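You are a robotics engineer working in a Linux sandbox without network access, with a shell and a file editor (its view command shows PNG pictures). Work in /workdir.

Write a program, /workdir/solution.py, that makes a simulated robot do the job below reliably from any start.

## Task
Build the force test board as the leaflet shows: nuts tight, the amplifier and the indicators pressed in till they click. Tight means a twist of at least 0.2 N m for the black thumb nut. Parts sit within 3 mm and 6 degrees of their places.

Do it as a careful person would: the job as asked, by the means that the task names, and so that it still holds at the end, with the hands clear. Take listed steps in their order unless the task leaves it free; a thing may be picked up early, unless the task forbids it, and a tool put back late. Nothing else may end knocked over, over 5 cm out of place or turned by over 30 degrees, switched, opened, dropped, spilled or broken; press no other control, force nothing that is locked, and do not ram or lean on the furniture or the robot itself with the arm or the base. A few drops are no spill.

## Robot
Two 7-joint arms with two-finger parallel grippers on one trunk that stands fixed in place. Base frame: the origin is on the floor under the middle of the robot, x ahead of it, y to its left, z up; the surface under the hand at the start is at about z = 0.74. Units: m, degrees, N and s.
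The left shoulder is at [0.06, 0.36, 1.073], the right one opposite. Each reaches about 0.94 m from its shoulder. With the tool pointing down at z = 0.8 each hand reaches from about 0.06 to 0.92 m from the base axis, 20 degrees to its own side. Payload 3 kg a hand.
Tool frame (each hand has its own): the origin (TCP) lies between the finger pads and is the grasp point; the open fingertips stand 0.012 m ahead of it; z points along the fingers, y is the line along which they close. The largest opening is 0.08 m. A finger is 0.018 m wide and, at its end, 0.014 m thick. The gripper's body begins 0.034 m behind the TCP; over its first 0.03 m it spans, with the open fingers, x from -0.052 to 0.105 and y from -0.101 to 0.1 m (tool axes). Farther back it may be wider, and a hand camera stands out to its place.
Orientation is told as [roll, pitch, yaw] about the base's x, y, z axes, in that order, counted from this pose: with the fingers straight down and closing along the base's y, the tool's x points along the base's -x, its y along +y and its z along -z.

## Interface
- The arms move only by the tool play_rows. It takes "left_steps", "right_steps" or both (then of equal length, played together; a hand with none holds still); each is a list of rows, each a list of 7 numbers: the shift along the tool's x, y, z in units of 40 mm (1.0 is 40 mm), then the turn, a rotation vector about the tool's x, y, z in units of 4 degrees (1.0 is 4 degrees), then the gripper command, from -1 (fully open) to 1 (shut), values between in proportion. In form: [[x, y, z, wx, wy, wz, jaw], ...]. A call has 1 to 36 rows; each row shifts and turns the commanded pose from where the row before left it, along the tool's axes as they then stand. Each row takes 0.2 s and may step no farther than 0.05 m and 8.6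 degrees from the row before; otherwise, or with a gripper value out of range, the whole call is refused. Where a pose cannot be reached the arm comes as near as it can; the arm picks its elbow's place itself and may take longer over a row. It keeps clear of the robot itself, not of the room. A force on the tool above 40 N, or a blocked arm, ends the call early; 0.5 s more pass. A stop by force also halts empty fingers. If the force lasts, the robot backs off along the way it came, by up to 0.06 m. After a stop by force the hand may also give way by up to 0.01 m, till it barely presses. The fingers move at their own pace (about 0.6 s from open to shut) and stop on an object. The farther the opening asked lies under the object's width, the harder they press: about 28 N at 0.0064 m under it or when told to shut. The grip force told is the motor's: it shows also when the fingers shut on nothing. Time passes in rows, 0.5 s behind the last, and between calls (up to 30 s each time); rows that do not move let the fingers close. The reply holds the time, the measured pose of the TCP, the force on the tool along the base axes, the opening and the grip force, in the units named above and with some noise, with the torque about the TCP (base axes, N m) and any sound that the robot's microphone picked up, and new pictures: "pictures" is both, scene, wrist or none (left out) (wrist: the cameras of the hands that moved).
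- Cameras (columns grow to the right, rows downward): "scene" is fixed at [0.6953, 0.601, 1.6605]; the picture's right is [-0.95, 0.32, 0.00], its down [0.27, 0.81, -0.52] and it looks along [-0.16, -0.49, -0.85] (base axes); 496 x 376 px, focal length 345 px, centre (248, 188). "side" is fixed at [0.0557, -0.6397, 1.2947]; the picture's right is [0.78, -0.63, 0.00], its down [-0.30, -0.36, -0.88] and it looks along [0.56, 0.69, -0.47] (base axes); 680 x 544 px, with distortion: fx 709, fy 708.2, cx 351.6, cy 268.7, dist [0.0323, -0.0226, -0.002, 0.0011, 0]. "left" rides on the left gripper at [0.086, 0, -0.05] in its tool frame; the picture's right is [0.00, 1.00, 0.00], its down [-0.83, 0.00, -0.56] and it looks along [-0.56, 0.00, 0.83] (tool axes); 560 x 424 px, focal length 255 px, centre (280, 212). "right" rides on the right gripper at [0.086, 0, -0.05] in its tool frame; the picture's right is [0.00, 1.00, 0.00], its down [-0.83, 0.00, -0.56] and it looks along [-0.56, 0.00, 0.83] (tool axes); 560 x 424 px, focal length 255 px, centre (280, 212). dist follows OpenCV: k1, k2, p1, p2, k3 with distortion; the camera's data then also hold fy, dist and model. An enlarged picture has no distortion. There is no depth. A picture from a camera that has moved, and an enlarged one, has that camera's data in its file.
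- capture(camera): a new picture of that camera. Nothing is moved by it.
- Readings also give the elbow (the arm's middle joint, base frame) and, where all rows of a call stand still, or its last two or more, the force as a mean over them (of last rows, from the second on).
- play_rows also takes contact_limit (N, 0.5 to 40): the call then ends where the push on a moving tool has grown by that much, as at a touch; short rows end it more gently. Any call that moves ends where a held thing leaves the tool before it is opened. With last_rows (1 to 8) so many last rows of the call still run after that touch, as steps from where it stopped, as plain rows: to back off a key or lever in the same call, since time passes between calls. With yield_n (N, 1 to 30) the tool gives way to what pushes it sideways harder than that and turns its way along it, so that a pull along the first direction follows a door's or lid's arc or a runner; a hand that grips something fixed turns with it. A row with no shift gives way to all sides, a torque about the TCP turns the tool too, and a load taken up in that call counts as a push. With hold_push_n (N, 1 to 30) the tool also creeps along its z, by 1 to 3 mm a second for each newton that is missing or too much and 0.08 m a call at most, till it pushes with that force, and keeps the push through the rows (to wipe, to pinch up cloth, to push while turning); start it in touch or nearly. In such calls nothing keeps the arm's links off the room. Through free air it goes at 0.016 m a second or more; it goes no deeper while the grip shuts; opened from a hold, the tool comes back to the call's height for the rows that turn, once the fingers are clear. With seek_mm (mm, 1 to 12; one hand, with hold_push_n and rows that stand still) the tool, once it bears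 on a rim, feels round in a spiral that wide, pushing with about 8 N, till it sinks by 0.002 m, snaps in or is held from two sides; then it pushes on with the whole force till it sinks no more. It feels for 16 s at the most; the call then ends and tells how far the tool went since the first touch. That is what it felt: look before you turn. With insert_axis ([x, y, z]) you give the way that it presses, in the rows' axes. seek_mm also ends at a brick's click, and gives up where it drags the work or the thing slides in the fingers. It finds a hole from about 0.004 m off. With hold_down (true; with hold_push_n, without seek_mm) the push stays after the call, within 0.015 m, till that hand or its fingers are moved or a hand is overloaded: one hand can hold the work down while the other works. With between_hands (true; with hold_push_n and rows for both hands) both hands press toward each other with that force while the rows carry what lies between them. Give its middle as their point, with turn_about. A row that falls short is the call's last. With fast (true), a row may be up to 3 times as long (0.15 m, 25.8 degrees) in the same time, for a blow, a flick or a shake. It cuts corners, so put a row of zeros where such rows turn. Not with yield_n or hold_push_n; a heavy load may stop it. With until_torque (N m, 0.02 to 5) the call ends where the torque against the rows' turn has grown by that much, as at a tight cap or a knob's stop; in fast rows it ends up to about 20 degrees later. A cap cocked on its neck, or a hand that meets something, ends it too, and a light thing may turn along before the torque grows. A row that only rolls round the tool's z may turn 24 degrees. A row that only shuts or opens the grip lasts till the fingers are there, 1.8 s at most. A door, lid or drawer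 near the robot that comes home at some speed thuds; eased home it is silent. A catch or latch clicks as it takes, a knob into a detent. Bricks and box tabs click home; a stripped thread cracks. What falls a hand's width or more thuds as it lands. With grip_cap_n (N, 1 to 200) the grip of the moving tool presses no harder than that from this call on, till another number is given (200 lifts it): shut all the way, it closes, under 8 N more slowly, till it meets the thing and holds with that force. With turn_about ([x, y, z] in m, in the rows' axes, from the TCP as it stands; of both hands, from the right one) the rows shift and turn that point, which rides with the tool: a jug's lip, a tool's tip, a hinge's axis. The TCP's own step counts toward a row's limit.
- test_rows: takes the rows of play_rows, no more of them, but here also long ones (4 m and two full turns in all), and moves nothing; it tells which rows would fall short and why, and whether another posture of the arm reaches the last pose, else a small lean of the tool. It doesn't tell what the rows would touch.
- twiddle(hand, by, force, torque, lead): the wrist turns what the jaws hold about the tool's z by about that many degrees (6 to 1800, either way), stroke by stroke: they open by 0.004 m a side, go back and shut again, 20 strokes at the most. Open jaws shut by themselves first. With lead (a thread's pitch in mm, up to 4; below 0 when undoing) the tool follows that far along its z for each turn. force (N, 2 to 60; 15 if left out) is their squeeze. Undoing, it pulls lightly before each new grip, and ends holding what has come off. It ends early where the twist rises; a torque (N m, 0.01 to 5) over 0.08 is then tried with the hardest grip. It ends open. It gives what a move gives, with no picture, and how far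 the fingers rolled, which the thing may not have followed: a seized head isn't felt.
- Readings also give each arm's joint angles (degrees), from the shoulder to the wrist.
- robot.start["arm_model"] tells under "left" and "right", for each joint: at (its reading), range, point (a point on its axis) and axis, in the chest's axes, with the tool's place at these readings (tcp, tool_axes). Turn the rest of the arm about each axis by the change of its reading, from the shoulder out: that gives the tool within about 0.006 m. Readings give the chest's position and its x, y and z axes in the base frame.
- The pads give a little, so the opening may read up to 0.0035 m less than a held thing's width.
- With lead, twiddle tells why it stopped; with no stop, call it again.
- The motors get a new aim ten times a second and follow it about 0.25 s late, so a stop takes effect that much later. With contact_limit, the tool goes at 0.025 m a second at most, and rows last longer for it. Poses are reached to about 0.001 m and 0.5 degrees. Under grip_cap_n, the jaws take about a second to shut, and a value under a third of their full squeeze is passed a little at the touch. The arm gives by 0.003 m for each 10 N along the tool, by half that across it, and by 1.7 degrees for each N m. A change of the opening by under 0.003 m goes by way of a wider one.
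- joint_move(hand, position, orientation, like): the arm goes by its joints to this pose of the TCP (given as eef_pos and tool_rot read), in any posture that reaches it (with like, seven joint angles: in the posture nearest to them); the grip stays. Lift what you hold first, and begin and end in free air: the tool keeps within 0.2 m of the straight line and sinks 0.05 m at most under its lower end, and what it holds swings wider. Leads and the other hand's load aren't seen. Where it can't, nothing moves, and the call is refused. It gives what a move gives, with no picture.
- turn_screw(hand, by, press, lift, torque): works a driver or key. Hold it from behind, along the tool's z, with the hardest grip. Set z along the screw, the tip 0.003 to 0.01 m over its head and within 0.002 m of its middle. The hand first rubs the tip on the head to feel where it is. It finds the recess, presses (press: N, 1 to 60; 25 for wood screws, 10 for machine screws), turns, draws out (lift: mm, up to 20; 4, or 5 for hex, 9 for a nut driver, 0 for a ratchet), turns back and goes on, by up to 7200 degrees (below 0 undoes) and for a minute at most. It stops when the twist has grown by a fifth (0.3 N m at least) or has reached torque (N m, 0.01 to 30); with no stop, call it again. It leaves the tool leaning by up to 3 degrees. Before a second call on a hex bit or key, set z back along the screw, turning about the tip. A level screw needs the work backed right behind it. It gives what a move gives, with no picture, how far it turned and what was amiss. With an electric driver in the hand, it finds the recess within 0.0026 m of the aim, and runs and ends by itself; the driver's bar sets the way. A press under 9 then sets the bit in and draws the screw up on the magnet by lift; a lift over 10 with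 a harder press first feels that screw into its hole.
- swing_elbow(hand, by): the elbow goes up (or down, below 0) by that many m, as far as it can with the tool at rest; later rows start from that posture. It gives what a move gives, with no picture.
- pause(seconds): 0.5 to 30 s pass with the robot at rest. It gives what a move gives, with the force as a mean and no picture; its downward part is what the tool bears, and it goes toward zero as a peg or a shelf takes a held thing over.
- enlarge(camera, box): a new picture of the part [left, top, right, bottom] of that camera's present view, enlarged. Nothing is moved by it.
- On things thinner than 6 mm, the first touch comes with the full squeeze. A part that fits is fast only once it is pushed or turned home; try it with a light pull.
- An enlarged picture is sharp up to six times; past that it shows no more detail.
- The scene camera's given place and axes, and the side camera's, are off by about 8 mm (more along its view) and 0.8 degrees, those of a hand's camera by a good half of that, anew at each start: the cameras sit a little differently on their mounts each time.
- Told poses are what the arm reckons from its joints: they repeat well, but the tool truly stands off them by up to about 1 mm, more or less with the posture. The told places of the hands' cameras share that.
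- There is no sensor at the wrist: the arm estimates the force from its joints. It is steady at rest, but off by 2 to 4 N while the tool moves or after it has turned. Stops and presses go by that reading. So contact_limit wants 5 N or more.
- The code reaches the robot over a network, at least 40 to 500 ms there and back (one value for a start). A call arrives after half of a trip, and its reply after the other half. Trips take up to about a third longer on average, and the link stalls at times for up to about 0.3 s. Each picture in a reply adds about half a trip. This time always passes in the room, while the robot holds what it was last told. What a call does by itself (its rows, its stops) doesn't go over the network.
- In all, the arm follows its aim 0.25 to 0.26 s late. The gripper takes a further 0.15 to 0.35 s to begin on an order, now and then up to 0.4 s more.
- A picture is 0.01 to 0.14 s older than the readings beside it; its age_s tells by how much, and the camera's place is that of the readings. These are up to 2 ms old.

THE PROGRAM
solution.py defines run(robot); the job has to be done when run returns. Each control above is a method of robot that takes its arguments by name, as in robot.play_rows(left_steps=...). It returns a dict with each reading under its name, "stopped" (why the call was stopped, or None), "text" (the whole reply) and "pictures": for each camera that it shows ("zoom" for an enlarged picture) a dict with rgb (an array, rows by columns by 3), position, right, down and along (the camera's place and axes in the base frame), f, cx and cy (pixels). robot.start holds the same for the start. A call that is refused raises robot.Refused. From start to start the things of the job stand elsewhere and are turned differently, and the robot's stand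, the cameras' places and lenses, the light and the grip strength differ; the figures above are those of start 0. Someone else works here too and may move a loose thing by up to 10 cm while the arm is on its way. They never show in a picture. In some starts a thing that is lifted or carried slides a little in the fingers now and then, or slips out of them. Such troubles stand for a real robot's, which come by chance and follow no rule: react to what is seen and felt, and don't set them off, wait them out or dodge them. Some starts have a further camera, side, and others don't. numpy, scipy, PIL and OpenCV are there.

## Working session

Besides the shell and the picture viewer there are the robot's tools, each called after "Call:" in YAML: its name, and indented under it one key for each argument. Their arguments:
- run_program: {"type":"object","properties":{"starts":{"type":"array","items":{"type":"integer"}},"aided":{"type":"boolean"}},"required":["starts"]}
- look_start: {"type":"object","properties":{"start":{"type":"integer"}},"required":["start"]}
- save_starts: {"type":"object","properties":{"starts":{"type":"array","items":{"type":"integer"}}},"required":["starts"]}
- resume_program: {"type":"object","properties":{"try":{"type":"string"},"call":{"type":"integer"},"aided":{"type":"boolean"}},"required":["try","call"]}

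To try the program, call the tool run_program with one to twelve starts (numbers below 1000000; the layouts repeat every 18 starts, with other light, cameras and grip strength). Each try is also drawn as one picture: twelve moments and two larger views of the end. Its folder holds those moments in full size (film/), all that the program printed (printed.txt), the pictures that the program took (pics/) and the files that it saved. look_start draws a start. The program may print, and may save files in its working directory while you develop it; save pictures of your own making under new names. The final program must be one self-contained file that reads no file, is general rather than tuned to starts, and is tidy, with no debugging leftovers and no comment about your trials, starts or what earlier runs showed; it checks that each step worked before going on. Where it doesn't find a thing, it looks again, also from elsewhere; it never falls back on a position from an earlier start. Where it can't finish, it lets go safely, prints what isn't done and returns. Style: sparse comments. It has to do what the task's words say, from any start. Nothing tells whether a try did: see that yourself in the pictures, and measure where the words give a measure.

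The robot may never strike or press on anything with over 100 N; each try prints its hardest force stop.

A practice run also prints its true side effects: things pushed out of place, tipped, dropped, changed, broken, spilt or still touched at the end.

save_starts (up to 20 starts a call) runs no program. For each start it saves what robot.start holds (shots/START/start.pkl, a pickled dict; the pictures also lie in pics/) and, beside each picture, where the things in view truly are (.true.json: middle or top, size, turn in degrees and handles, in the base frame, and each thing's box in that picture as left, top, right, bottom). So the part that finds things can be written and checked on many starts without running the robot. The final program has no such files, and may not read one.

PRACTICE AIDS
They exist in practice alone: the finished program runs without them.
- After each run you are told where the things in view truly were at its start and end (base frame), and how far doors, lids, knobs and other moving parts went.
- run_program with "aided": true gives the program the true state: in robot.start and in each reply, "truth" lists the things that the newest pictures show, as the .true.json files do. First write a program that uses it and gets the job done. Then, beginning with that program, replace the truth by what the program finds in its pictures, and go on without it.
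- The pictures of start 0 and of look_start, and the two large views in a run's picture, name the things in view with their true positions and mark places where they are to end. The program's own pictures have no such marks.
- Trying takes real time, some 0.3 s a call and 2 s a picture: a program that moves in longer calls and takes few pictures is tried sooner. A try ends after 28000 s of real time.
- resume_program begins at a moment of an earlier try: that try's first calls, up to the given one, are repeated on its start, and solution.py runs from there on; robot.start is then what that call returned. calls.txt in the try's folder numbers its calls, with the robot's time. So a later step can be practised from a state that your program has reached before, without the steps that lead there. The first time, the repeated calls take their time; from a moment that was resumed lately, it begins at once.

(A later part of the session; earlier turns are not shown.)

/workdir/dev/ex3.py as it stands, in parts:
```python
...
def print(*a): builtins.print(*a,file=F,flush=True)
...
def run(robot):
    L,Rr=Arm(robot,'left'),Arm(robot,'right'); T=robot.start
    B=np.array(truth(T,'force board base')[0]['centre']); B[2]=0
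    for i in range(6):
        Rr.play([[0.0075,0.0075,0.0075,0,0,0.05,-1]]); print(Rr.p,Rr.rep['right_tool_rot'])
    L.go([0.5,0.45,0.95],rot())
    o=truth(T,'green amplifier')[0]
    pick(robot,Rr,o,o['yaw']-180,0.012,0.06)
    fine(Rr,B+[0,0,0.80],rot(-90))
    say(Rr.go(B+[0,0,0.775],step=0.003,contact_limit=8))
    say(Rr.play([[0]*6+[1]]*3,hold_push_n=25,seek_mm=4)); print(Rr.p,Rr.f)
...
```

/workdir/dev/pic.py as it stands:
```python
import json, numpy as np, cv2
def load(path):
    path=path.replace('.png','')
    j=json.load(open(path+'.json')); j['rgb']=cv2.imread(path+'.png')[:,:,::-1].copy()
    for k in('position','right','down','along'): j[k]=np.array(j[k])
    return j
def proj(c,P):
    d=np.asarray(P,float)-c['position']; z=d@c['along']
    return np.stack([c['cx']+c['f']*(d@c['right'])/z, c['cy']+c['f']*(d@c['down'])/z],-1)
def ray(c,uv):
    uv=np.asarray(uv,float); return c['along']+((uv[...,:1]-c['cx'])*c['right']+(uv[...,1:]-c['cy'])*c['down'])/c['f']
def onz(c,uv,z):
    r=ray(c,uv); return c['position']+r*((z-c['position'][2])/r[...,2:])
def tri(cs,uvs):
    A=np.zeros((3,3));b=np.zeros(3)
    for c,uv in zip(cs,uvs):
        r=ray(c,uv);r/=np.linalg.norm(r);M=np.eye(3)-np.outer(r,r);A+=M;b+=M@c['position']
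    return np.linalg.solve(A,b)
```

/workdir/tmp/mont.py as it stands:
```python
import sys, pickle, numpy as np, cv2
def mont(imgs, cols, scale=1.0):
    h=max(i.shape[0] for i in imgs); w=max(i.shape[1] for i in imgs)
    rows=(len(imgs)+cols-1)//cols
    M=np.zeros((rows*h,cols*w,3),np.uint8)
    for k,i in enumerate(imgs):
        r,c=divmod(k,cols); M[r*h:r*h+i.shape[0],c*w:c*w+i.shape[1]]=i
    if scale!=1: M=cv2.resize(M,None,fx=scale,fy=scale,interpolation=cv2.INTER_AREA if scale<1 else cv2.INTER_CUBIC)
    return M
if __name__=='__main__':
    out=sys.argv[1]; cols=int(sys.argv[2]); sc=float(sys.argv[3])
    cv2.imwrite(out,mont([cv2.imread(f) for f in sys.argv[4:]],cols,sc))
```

```bash
cd /workdir; R=$(ls -d runs/*|tail -1); cut -c1-420 $R/log.txt; python3 tmp/mont.py tmp/m.png 6 0.6 $(ls $R/pics/*.png | grep -v 000_)
```

```text
[ 0.5776 -0.3211  0.9977] [0.0, 0.0, 0.1]
[ 0.5769 -0.3203  0.9966] [0.0, 0.0, -0.4]
[ 0.577  -0.3204  0.9967] [0.0, 0.0, -0.4]
[ 0.5761 -0.3201  0.9965] [0.0, 0.0, -0.4]
[ 0.5761 -0.3201  0.9966] [0.0, 0.0, -0.9]
[ 0.5761 -0.3199  0.9956] [0.0, 0.0, -0.9]
left go [0.5  0.45 0.95] err mm [-0.7  0.3  0.2] deg 0.10 f [ 0.5 -1.3 -1.5] w 0.0802 t 7.7 None
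PICK {'name': 'green amplifier', 'centre': [0.548, -0.299, 0.752], 'size': [0.052, 0.03, 0.025], 'yaw': 133.0, 'tilt': 28, 'foot_top_z': [0.734, 0.77]}
right go [ 0.548 -0.299  0.764] err mm [0.  0.6 0.5] deg 0.37 f [ 0.3  0.9 -0.4] w 0.06 t 14.3 None
green amplifier 0.0334
right go [0.64  0.105 0.8  ] err mm [ -22.7 -109.    20.9] deg 9.23 f [-2.6 -4.1  1.5] w 0.0334 t 20.2 stopped in row 9 (right hand): the force on the tool passed its limit at 40 N (the readings are from after the stop); the commanded pose is now the measured one
right go [0.64  0.105 0.8  ] err mm [ -21.2 -108.    19.8] deg 7.93 f [-4.  -4.7  1.3] w 0.0334 t 21.2 stopped in row 2 (right hand): the force on the tool passed its limit at 40 N (the readings are from after the stop); the commanded pose is now the measured one
right go [0.64  0.105 0.775] err mm [ -20.  -107.8   43.8] deg 0.22 f [-0.7 -3.3  1. ] w 0.0334 t 23.5 stopped in row 2 (right hand): the force on the tool changed by as much as was asked; the commanded pose now lies on the row's line, as far along as the tool got
   >> ['stops so far: 2, the hardest at 40 N', "stopped in row 2 (right hand): the force on the tool changed by as much as was asked; the commanded pose now lies on the row's line, as far along as the tool got"]
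   >> ['the right tool went since the first touch: [0.0009, -0.0009, -0.0294]', 'stops so far: 2, the hardest at 40 N', 'stopped in row 3 (right hand): it sank and bears again, or is held from two sides; the commanded pose is now the measured one']
[ 0.6212 -0.0039  0.7878] [-1.   2.2  1.3]
right go [0.64  0.105 0.9  ] err mm [ 0.4  0.2 -0.3] deg 0.10 f [ 0.6 -1.5  0.8] w 0.0505 t 30.3 None
right go [ 0.5  -0.25  0.95] err mm [-0.4  0.4  0. ] deg 0.10 f [-0.3  0.4  2.9] w 0.0505 t 33.4 None
PICK {'name': 'rubber damper', 'centre': [0.512, -0.016, 0.745], 'size': [0.038, 0.038, 0.01], 'yaw': 76.0, 'tilt': 0, 'foot_top_z': [0.74, 0.75]}
left go [ 0.512 -0.016  0.753] err mm [-0.6 -0.2  0. ] deg 0.00 f [ 0.6 -1.1 -0.5] w 0.06 t 41.0 None
rubber damper 0.0365
left go [0.6395 0.1997 0.84  ] err mm [-0.6  0.1  0.5] deg 0.00 f [ 2.6 -0.8 -0.6] w 0.0365 t 48.0 None
left go [0.6395 0.1997 0.84  ] err mm [-0.1 -0.2  0. ] deg 0.00 f [ 2.5 -0.8 -1.1] w 0.0365 t 49.0 None
left go [0.6395 0.1997 0.792 ] err mm [ 0.6  0.9 42.9] deg 0.00 f [-0.5 -0.4  0.5] w 0.0365 t 50.7 stopped in row 4 (left hand): the force on the tool changed by as much as was asked; the commanded pose now lies on the row's line, as far along as the tool got
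   >> ['stops so far: 2, the hardest at 40 N', "stopped in row 4 (left hand): the force on the tool changed by as much as was asked; the commanded pose now lies on the row's line, as far along as the tool got"]
   >> ['the left tool went since the first touch: [-0.0003, 0.0009, -0.0459]', 'stops so far: 2, the hardest at 40 N', 'stopped in row 3 (left hand): it sank and bears again, or is held from two sides; the commanded pose is now the measured one']
[0.6398 0.2013 0.7887] [-0.6  1.7  0.8]
left go [0.6398 0.2013 0.792 ] err mm [-0.3  0.1  0.3] deg 0.00 f [ 0.  -0.4  0.1] w 0.0365 t 57.6 None
   >> ['stops so far: 2, the hardest at 40 N']
   >> ['stops so far: 2, the hardest at 40 N']
left go [0.64 0.2  0.88] err mm [0.  0.3 0. ] deg 0.10 f [-1.3 -1.6 -2.9] w 0.0555 t 60.0 None
{'name': 'rubber damper', 'centre': [0.64, 0.202, 0.767], 'size': [0.038, 0.038, 0.01], 'yaw': 77.0, 'tilt': 0, 'foot_top_z': [0.762, 0.772]}
PICK {'name': 'rubber damper', 'centre': [0.671, 0.386, 0.755], 'size': [0.038, 0.038, 0.01], 'yaw': 154.0, 'tilt': 0, 'foot_top_z': [0.75, 0.76]}
left go [0.671 0.386 0.763] err mm [-0.5 -0.9 -0.4] deg 0.51 f [-0.6 -3.4 -0.9] w 0.0604 t 66.5 stopped in row 5 (left hand): the force on the tool passed its limit at 40 N (the readings are from after the stop); the commanded pose is now the measured one
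rubber damper 0.0365
left go [0.6394 0.0092 0.84  ] err mm [ 1.   0.5 -0.3] deg 0.30 f [-1.1 -2.1  0.4] w 0.0365 t 74.0 None
left go [0.6394 0.0092 0.84  ] err mm [ 0.3 -0.3 -0.1] deg 0.30 f [-0.9 -1.7  0.1] w 0.0365 t 75.0 None
left go [0.6394 0.0092 0.792 ] err mm [-0.8 -0.5 43.5] deg 0.00 f [ 0.1 -1.1  0.3] w 0.0365 t 76.5 stopped in row 3 (left hand): the force on the tool changed by as much as was asked; the commanded pose now lies on the row's line, as far along as the tool got
   >> ['stops so far: 3, the hardest at 40 N', "stopped in row 3 (left hand): the force on the tool changed by as much as was asked; the commanded pose now lies on the row's line, as far along as the tool got"]
   >> ['the left tool went since the first touch: [0.0024, 0.0035, -0.0312]', 'stops so far: 3, the hardest at 40 N', 'stopped in row 3 (left hand): it sank and bears again, or is held from two sides; the commanded pose is now the measured one']
[0.641  0.012  0.8044] [ 0.8 -1.9  0.8]
left go [0.641 0.012 0.792] err mm [ 0.   0.1 12.4] deg 0.10 f [-0.3  0.4  0.8] w 0.0365 t 84.5 stopped in row 3 (left hand): the force on the tool changed by as much as was asked; the commanded pose now lies on the row's line, as far along as the tool got
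   >> ['stops so far: 3, the hardest at 40 N', "stopped in row 3 (left hand): the force on the tool changed by as much as was asked; the commanded pose now lies on the row's line, as far along as the tool got"]
   >> ['stops so far: 3, the hardest at 40 N']
left go [0.64 0.01 0.88] err mm [-0.2  0.  -0.4] deg 0.10 f [-0.2  2.6 -1.4] w 0.0555 t 86.8 None
{'name': 'rubber damper', 'centre': [0.641, 0.012, 0.795], 'size': [0.038, 0.038, 0.01], 'yaw': 154.0, 'tilt': 8, 'foot_top_z': [0.786, 0.804]}
PICK {'name': 'load cell', 'centre': [0.581, 0.448, 0.758], 'size': [0.034, 0.034, 0.016], 'yaw': 130.0, 'tilt': 0, 'foot_top_z': [0.75, 0.766]}
left go [0.581 0.448 0.763] err mm [-0.3  0.  -0.4] deg 0.20 f [-0.7  1.6  0.3] w 0.0604 t 94.6 None
load cell 0.0331
left go [0.6397 0.2    0.84  ] err mm [-0.6  0.3  0.4] deg 0.20 f [-0.1  2.6  1.4] w 0.0331 t 101.5 None
left go [0.6397 0.2    0.84  ] err mm [ 0.8 -0.2  0.3] deg 0.30 f [-0.3  2.6  0.7] w 0.0331 t 102.5 None
left go [0.6397 0.2    0.792 ] err mm [ 1.   0.8 42. ] deg 0.10 f [-0.9 -0.1 -1.2] w 0.0331 t 104.2 stopped in row 4 (left hand): the force on the tool changed by as much as was asked; the commanded pose now lies on the row's line, as far along as the tool got
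   >> ['stops so far: 3, the hardest at 40 N', "stopped in row 4 (left hand): the force on the tool changed by as much as was asked; the commanded pose now lies on the row's line, as far along as the tool got"]
   >> ['the left tool went since the first touch: [-0.0021, 0.0006, 0.0]', 'stops so far: 3, the hardest at 40 N']
[0.6381 0.2014 0.7889] [ 9.6 -2.2  4.8]
left go [0.6381 0.2014 0.792 ] err mm [ 0.2  0.  -3.1] deg 0.20 f [ 0.7 -0.7  1.2] w 0.0331 t 126.7 stopped in row 2 (left hand): the force on the tool changed by as much as was asked; the commanded pose now lies on the row's line, as far along as the tool got
   >> ['stops so far: 3, the hardest at 40 N', "stopped in row 2 (left hand): the force on the tool changed by as much as was asked; the commanded pose now lies on the row's line, as far along as the tool got"]
   >> ['stops so far: 3, the hardest at 40 N']
left go [0.64 0.2  0.88] err mm [ 0.  -0.1  0. ] deg 0.00 f [ 0.7 -0.7 -1. ] w 0.0551 t 129.4 None
{'name': 'load cell', 'centre': [0.639, 0.202, 0.78], 'size': [0.034, 0.034, 0.016], 'yaw': 130.0, 'tilt': 0, 'foot_top_z': [0.772, 0.788]}
PICK {'name': 'load cell', 'centre': [0.536, 0.272, 0.748], 'size': [0.034, 0.034, 0.016], 'yaw': 71.0, 'tilt': 0, 'foot_top_z': [0.74, 0.756]}
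left go [0.536 0.272 0.753] err mm [0.4 0.3 0.3] deg 0.33 f [-0.1 -0.3  1. ] w 0.06 t 135.7 None
load cell 0.0
left go [0.6404 0.0104 0.84  ] err mm [-0.1  0.2  0.5] deg 0.22 f [-0.2 -1.1 -1. ] w 0.0 t 142.2 None
left go [0.6404 0.0104 0.84  ] err mm [-0.1  0.2  0.7] deg 0.55 f [-0.5 -0.8 -1.3] w 0.0 t 143.3 None
left go [0.6404 0.0104 0.792 ] err mm [-0.3  0.  43.6] deg 0.00 f [-0.1  0.2  1.9] w 0.0 t 144.9 stopped in row 4 (left hand): the force on the tool changed by as much as was asked; the commanded pose now lies on the row's line, as far along as the tool got
   >> ['stops so far: 3, the hardest at 40 N', "stopped in row 4 (left hand): the force on the tool changed by as much as was asked; the commanded pose now lies on the row's line, as far along as the tool got"]
   >> ['the left tool went since the first touch: [-0.0004, 0.0058, 0.0]', 'stops so far: 4, the hardest at 40 N', 'stopped in row 3 (left hand): the force on the tool passed its limit at 40 N (the readings are from after the stop); the commanded pose is now the measured one']
[0.6397 0.0164 0.8353] [-0.8  1.2  4.3]
left go [0.6397 0.0164 0.792 ] err mm [-0.4 -0.9 43.3] deg 0.14 f [0.2 0.2 0.1] w 0.0 t 154.3 stopped in row 3 (left hand): the force on the tool changed by as much as was asked; the commanded pose now lies on the row's line, as far along as the tool got
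   >> ['stops so far: 4, the hardest at 40 N', "stopped in row 3 (left hand): the force on the tool changed by as much as was asked; the commanded pose now lies on the row's line, as far along as the tool got"]
   >> ['stops so far: 4, the hardest at 40 N']
left go [0.64 0.01 0.88] err mm [-0.5 -0.1  0. ] deg 0.10 f [ 0.   1.4 -1. ] w 0.0551 t 156.8 None
{'name': 'load cell', 'centre': [0.639, 0.202, 0.78], 'size': [0.034, 0.034, 0.016], 'yaw': 130.0, 'tilt': 0, 'foot_top_z': [0.772, 0.788]}
PICK {'name': 'brass spacer', 'centre': [0.831, 0.432, 0.744], 'size': [0.024, 0.024, 0.009], 'yaw': -15.0, 'tilt': 0, 'foot_top_z': [0.74, 0.749]}
left go [0.831  0.432  0.7525] err mm [-0.2 -0.7  0. ] deg 0.10 f [-0.1 -1.6 -0.5] w 0.06 t 164.9 None
brass spacer 0.0228
left go [0.6399 0.1993 0.84  ] err mm [ 0.3  1.  -0.4] deg 0.28 f [ 1.9  0.2 -1. ] w 0.0228 t 171.6 None
left go [0.6399 0.1993 0.84  ] err mm [ 0.4 -0.6  0.8] deg 0.22 f [ 1.6  0.6 -1.5] w 0.0228 t 172.6 None
left go [0.6399 0.1993 0.803 ] err mm [ 0.2 -0.4 32.5] deg 0.10 f [-1.1 -1.1  0.5] w 0.0228 t 174.2 stopped in row 4 (left hand): the force on the tool changed by as much as was asked; the commanded pose now lies on the row's line, as far along as the tool got
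   >> ['stops so far: 4, the hardest at 40 N', "stopped in row 4 (left hand): the force on the tool changed by as much as was asked; the commanded pose now lies on the row's line, as far along as the tool got"]
   >> ['the left tool went since the first touch: [-0.001, 0.0027, -0.035]', 'stops so far: 4, the hardest at 40 N', 'stopped in row 3 (left hand): it sank and bears again, or is held from two sides; the commanded pose is now the measured one']
[0.6393 0.2016 0.8005] [-0.4 -0.1  0.9]
left go [0.6393 0.2016 0.803 ] err mm [ 0.2  0.  -0.1] deg 0.10 f [-0.2 -0.2 -1.1] w 0.0228 t 181.6 None
   >> ['stops so far: 4, the hardest at 40 N']
   >> ['stops so far: 4, the hardest at 40 N']
left go [0.64 0.2  0.88] err mm [-0.5  0.5  0.1] deg 0.00 f [-0.6 -0.4  1. ] w 0.0547 t 184.1 None
{'name': 'brass spacer', 'centre': [0.64, 0.202, 0.792], 'size': [0.024, 0.024, 0.009], 'yaw': -14.0, 'tilt': 0, 'foot_top_z': [0.788, 0.797]}
PICK {'name': 'brass spacer', 'centre': [0.67, 0.473, 0.754], 'size': [0.024, 0.024, 0.009], 'yaw': 103.0, 'tilt': 0, 'foot_top_z': [0.75, 0.759]}
left go [0.67   0.473  0.7625] err mm [-0.6 -0.2 -0.2] deg 0.10 f [-0.9  0.6  0.8] w 0.0597 t 190.9 stopped in row 5 (left hand): the force on the tool passed its limit at 40 N (the readings are from after the stop); the commanded pose is now the measured one
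brass spacer 0.0228
left go [0.6394 0.0095 0.84  ] err mm [-0.4  0.6  0.7] deg 0.00 f [-0.6 -0.3  0. ] w 0.0228 t 198.3 None
left go [0.6394 0.0095 0.84  ] err mm [ 0.5  0.1 -0.4] deg 0.10 f [-0.8  0.1  0.3] w 0.0228 t 199.3 None
left go [0.6394 0.0095 0.803 ] err mm [ 0.8  0.3 31.9] deg 0.10 f [0.5 1.3 0.4] w 0.0228 t 201.0 stopped in row 4 (left hand): the force on the tool changed by as much as was asked; the commanded pose now lies on the row's line, as far along as the tool got
   >> ['stops so far: 5, the hardest at 40 N', "stopped in row 4 (left hand): the force on the tool changed by as much as was asked; the commanded pose now lies on the row's line, as far along as the tool got"]
   >> ['the left tool went since the first touch: [-0.0001, 0.0012, -0.0204]', 'stops so far: 5, the hardest at 40 N', 'stopped in row 3 (left hand): it sank and bears again, or is held from two sides; the commanded pose is now the measured one']
[0.6402 0.0112 0.814 ] [-0.4  1.1  0.4]
left go [0.6402 0.0112 0.803 ] err mm [ 0.2  0.  10.9] deg 0.10 f [ 1.1 -0.2  0.8] w 0.0228 t 206.2 stopped in row 2 (left hand): the force on the tool changed by as much as was asked; the commanded pose now lies on the row's line, as far along as the tool got
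   >> ['stops so far: 5, the hardest at 40 N', "stopped in row 2 (left hand): the force on the tool changed by as much as was asked; the commanded pose now lies on the row's line, as far along as the tool got"]
   >> ['stops so far: 5, the hardest at 40 N']
left go [0.64 0.01 0.88] err mm [-0.5 -0.1 -0.1] deg 0.10 f [ 0.8 -0.3 -1.7] w 0.0547 t 208.7 None
{'name': 'brass spacer', 'centre': [0.641, 0.011, 0.805], 'size': [0.024, 0.024, 0.009], 'yaw': 104.0, 'tilt': 8, 'foot_top_z': [0.798, 0.811]}
PICK {'name': 'white lamp panel', 'centre': [0.765, 0.106, 0.766], 'size': [0.24, 0.055, 0.008], 'yaw': -90.0, 'tilt': 0, 'foot_top_z': [0.762, 0.77]}
left go [0.765 0.106 0.773] err mm [ 0.1 -0.1 -0.5] deg 0.14 f [ 0.2 -1.1  0.2] w 0.0749 t 216.8 None
white lamp panel 0.0547
left go [0.6402 0.1051 0.84  ] err mm [ 0.3  0.5 -0.7] deg 0.20 f [-0.6 -1.9  0.2] w 0.0547 t 221.7 None
left go [0.6402 0.1051 0.84  ] err mm [-0.1 -0.3  0.5] deg 0.20 f [-0.3 -1.6  0.2] w 0.0547 t 222.7 None
left go [0.6402 0.1051 0.803 ] err mm [-0.1 -0.5 30.5] deg 0.00 f [1.  0.4 0.9] w 0.0547 t 224.5 stopped in row 4 (left hand): the force on the tool changed by as much as was asked; the commanded pose now lies on the row's line, as far along as the tool got
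   >> ['stops so far: 5, the hardest at 40 N', "stopped in row 4 (left hand): the force on the tool changed by as much as was asked; the commanded pose now lies on the row's line, as far along as the tool got"]
left go [0.64  0.105 0.9  ] err mm [ 0.4  0.4 -0.1] deg 0.10 f [-1.5  0.3  0. ] w 0.0749 t 227.0 None
left go [0.5  0.45 0.95] err mm [ 2.3  0.9 -0.2] deg 0.37 f [ 1.6  1.1 -0.5] w 0.0749 t 230.3 None
[{'name': 'rubber damper', 'centre': [0.64, 0.201, 0.767], 'size': [0.038, 0.038, 0.01], 'yaw': 77.0, 'tilt': 0, 'foot_top_z': [0.762, 0.772]}, {'name': 'load cell', 'centre': [0.639, 0.202, 0.78], 'size': [0.034, 0.034, 0.016], 'yaw': 130.0, 'tilt': 0, 'foot_top_z': [0.772, 0.788]}, {'name': 'brass spacer', 'centre': [0.64, 0.202, 0.792], 'size': [0.024, 0.024, 0.009], 'yaw': -14.0, 'tilt': 0, 'foot_top_z': [0.788, 
```

```bash
cd /workdir
python3 - <<'E'
import sys,json; sys.path.insert(0,'dev'); sys.path.insert(0,'tmp')
from pic import *; from mont import mont
def B(i): return np.array([o for o in json.load(open(f'shots/{i}/pics/000_scene.true.json'))['things'] if o['name']=='force board base'][0]['centre'])
A=[];b=[]
for i,uvs in ((0,[(80,20),(140,350)]),(10,[(353,20),(385,350)]),(1,[(330,20),(398,200)]),(5,[(380,10),(438,200)])):
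    c=load(f'shots/{i}/pics/000_scene')
    for uv in uvs:
        r=ray(c,uv); n=np.array([r[2],-r[0]]); n/=np.linalg.norm(n); p=c['position']-B(i)*[1,1,0]
        A.append(n); b.append(n@p[[0,2]])
    print(i,c['position'],B(i))
x=np.linalg.lstsq(np.array(A),np.array(b),rcond=None)[0]; print('shelf edge rel B',x,np.array(A)@x-b)
# rectify on the table plane relative to B
ims=[]
for i in range(18):
    c=load(f'shots/{i}/pics/000_scene'); b=B(i)
    X,Y=np.meshgrid(np.arange(0.45,-0.35,-0.003),np.arange(0.8,-0.85,-0.003),indexing='ij')
    uv=proj(c,np.stack([X+b[0],Y+b[1],0*X+0.742],-1)).astype(np.float32)
    im=cv2.remap(c['rgb'][:,:,::-1],uv[...,0],uv[...,1],cv2.INTER_LINEAR); cv2.putText(im,str(i),(5,20),0,.7,(0,255,255),2)
    for y in(-0.5,0): im[::3,int((0.8-y)/0.003)]=(0,0,255)
    im[int((0.45-0.22)/0.003),::3]=(0,0,255)
    ims.append(im)
cv2.imwrite('tmp/m.png',mont(ims,3))
E
```

```text
0 [0.6953 0.601  1.6605] [0.59  0.105 0.786]
10 [ 0.6389 -0.7201  1.9564] [0.59  0.005 0.786]
1 [ 0.5615 -1.2943  1.9593] [0.64  0.105 0.786]
5 [ 0.5522 -0.5817  1.9788] [0.64  0.205 0.786]
shelf edge rel B [0.17279781 1.40547074] [ 0.0022814  -0.00714976 -0.00603277  0.01587982 -0.01458513 -0.00235215
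  0.00594431  0.00601233]
```

View /workdir/tmp/m.png

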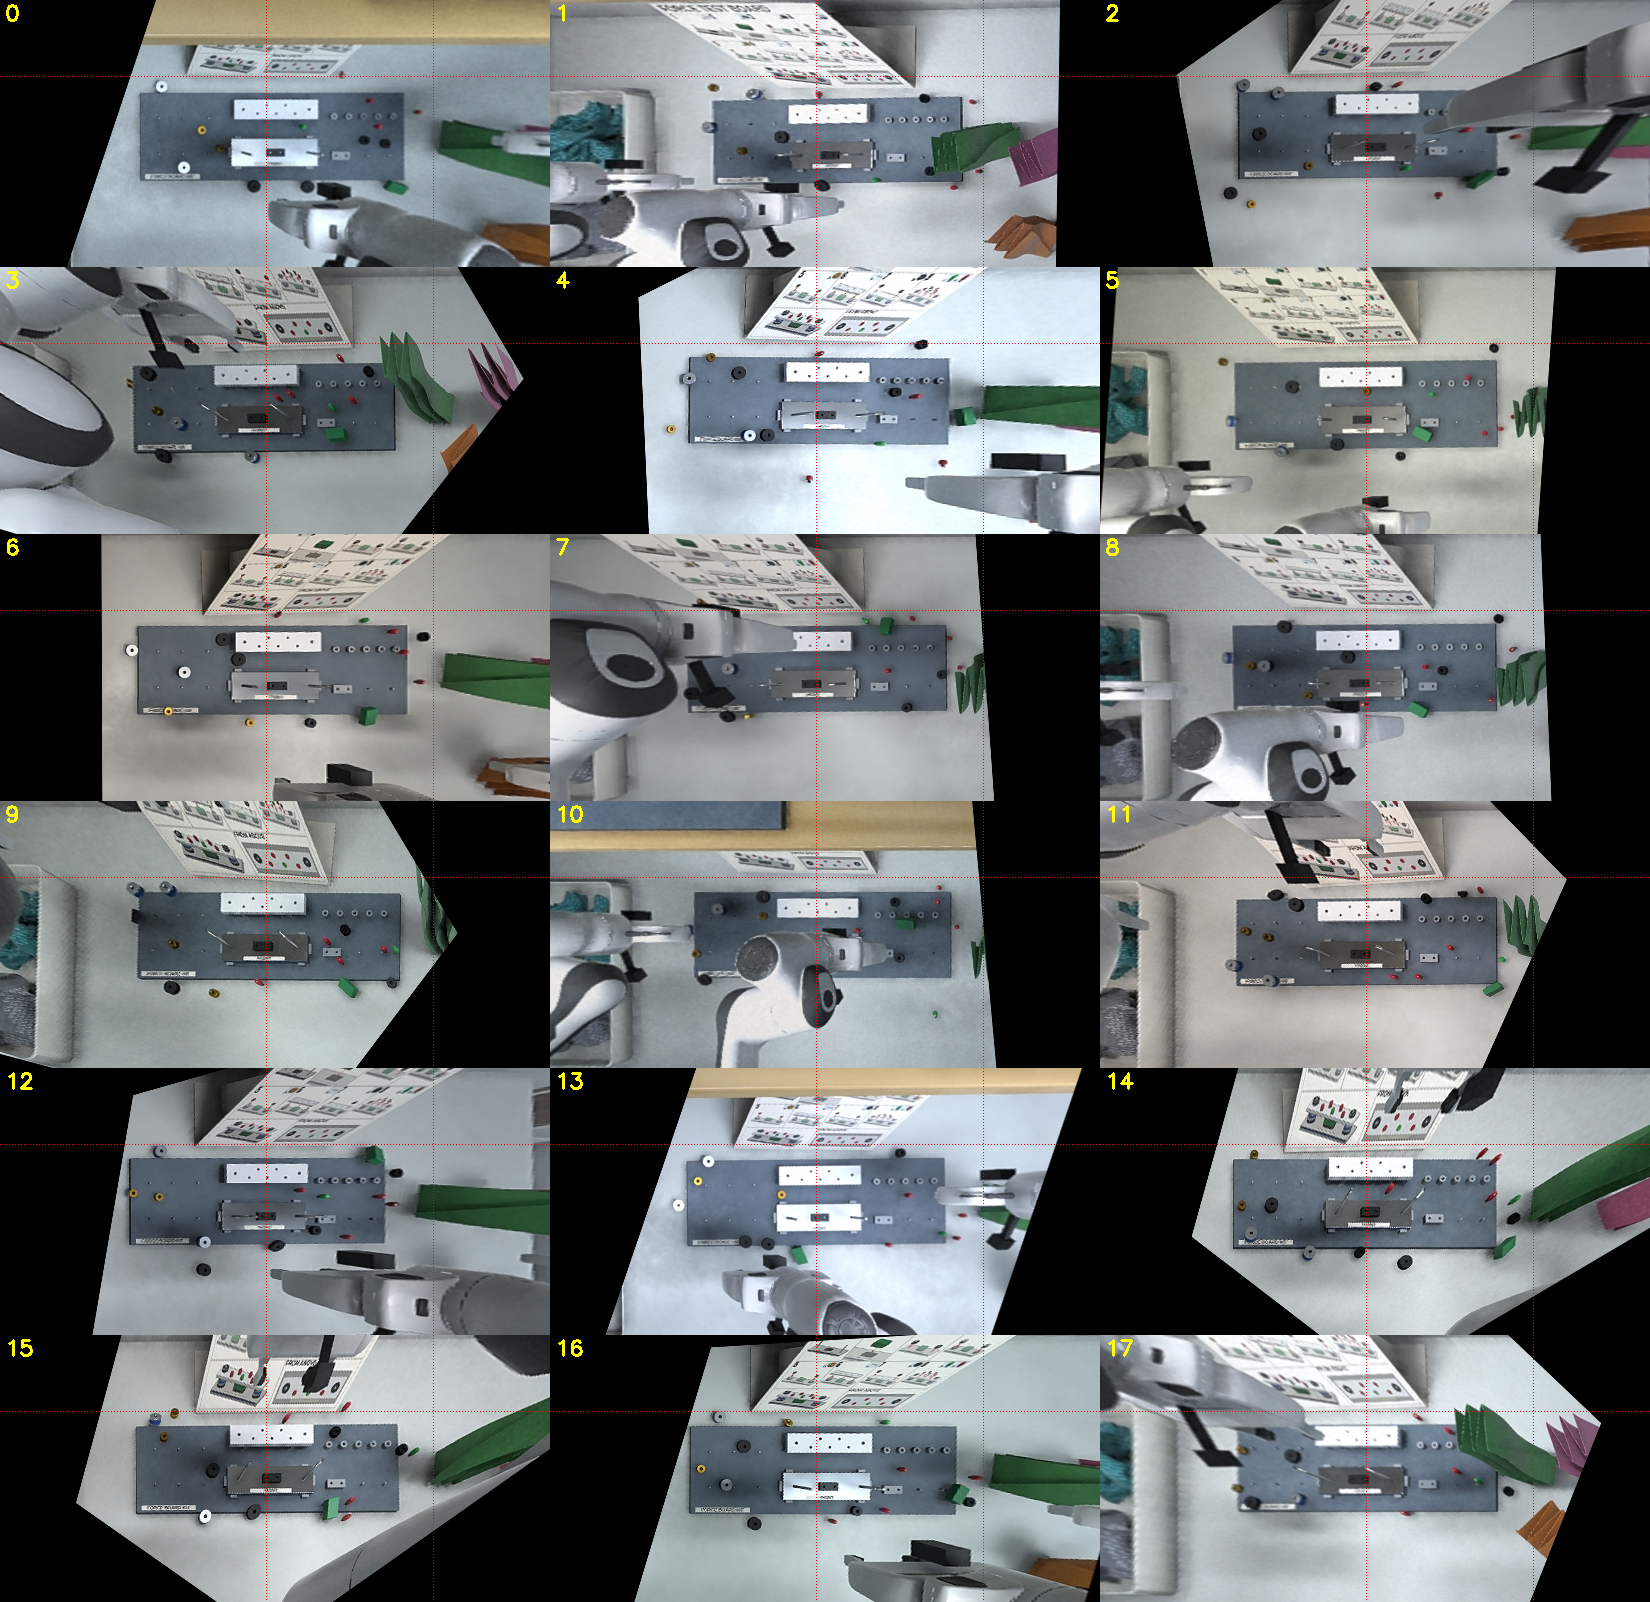

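```bash
cd /workdir
R=runs/006_start14; ls $R/pics/*zoom.png | wc -l; python3 tmp/mont.py tmp/m.png 4 0.85 $(ls $R/pics/*zoom.png | sed -n '2,7p;10,14p') $(ls $R/pics/*left.png | tail -2|head -1)
```

```text
14
```

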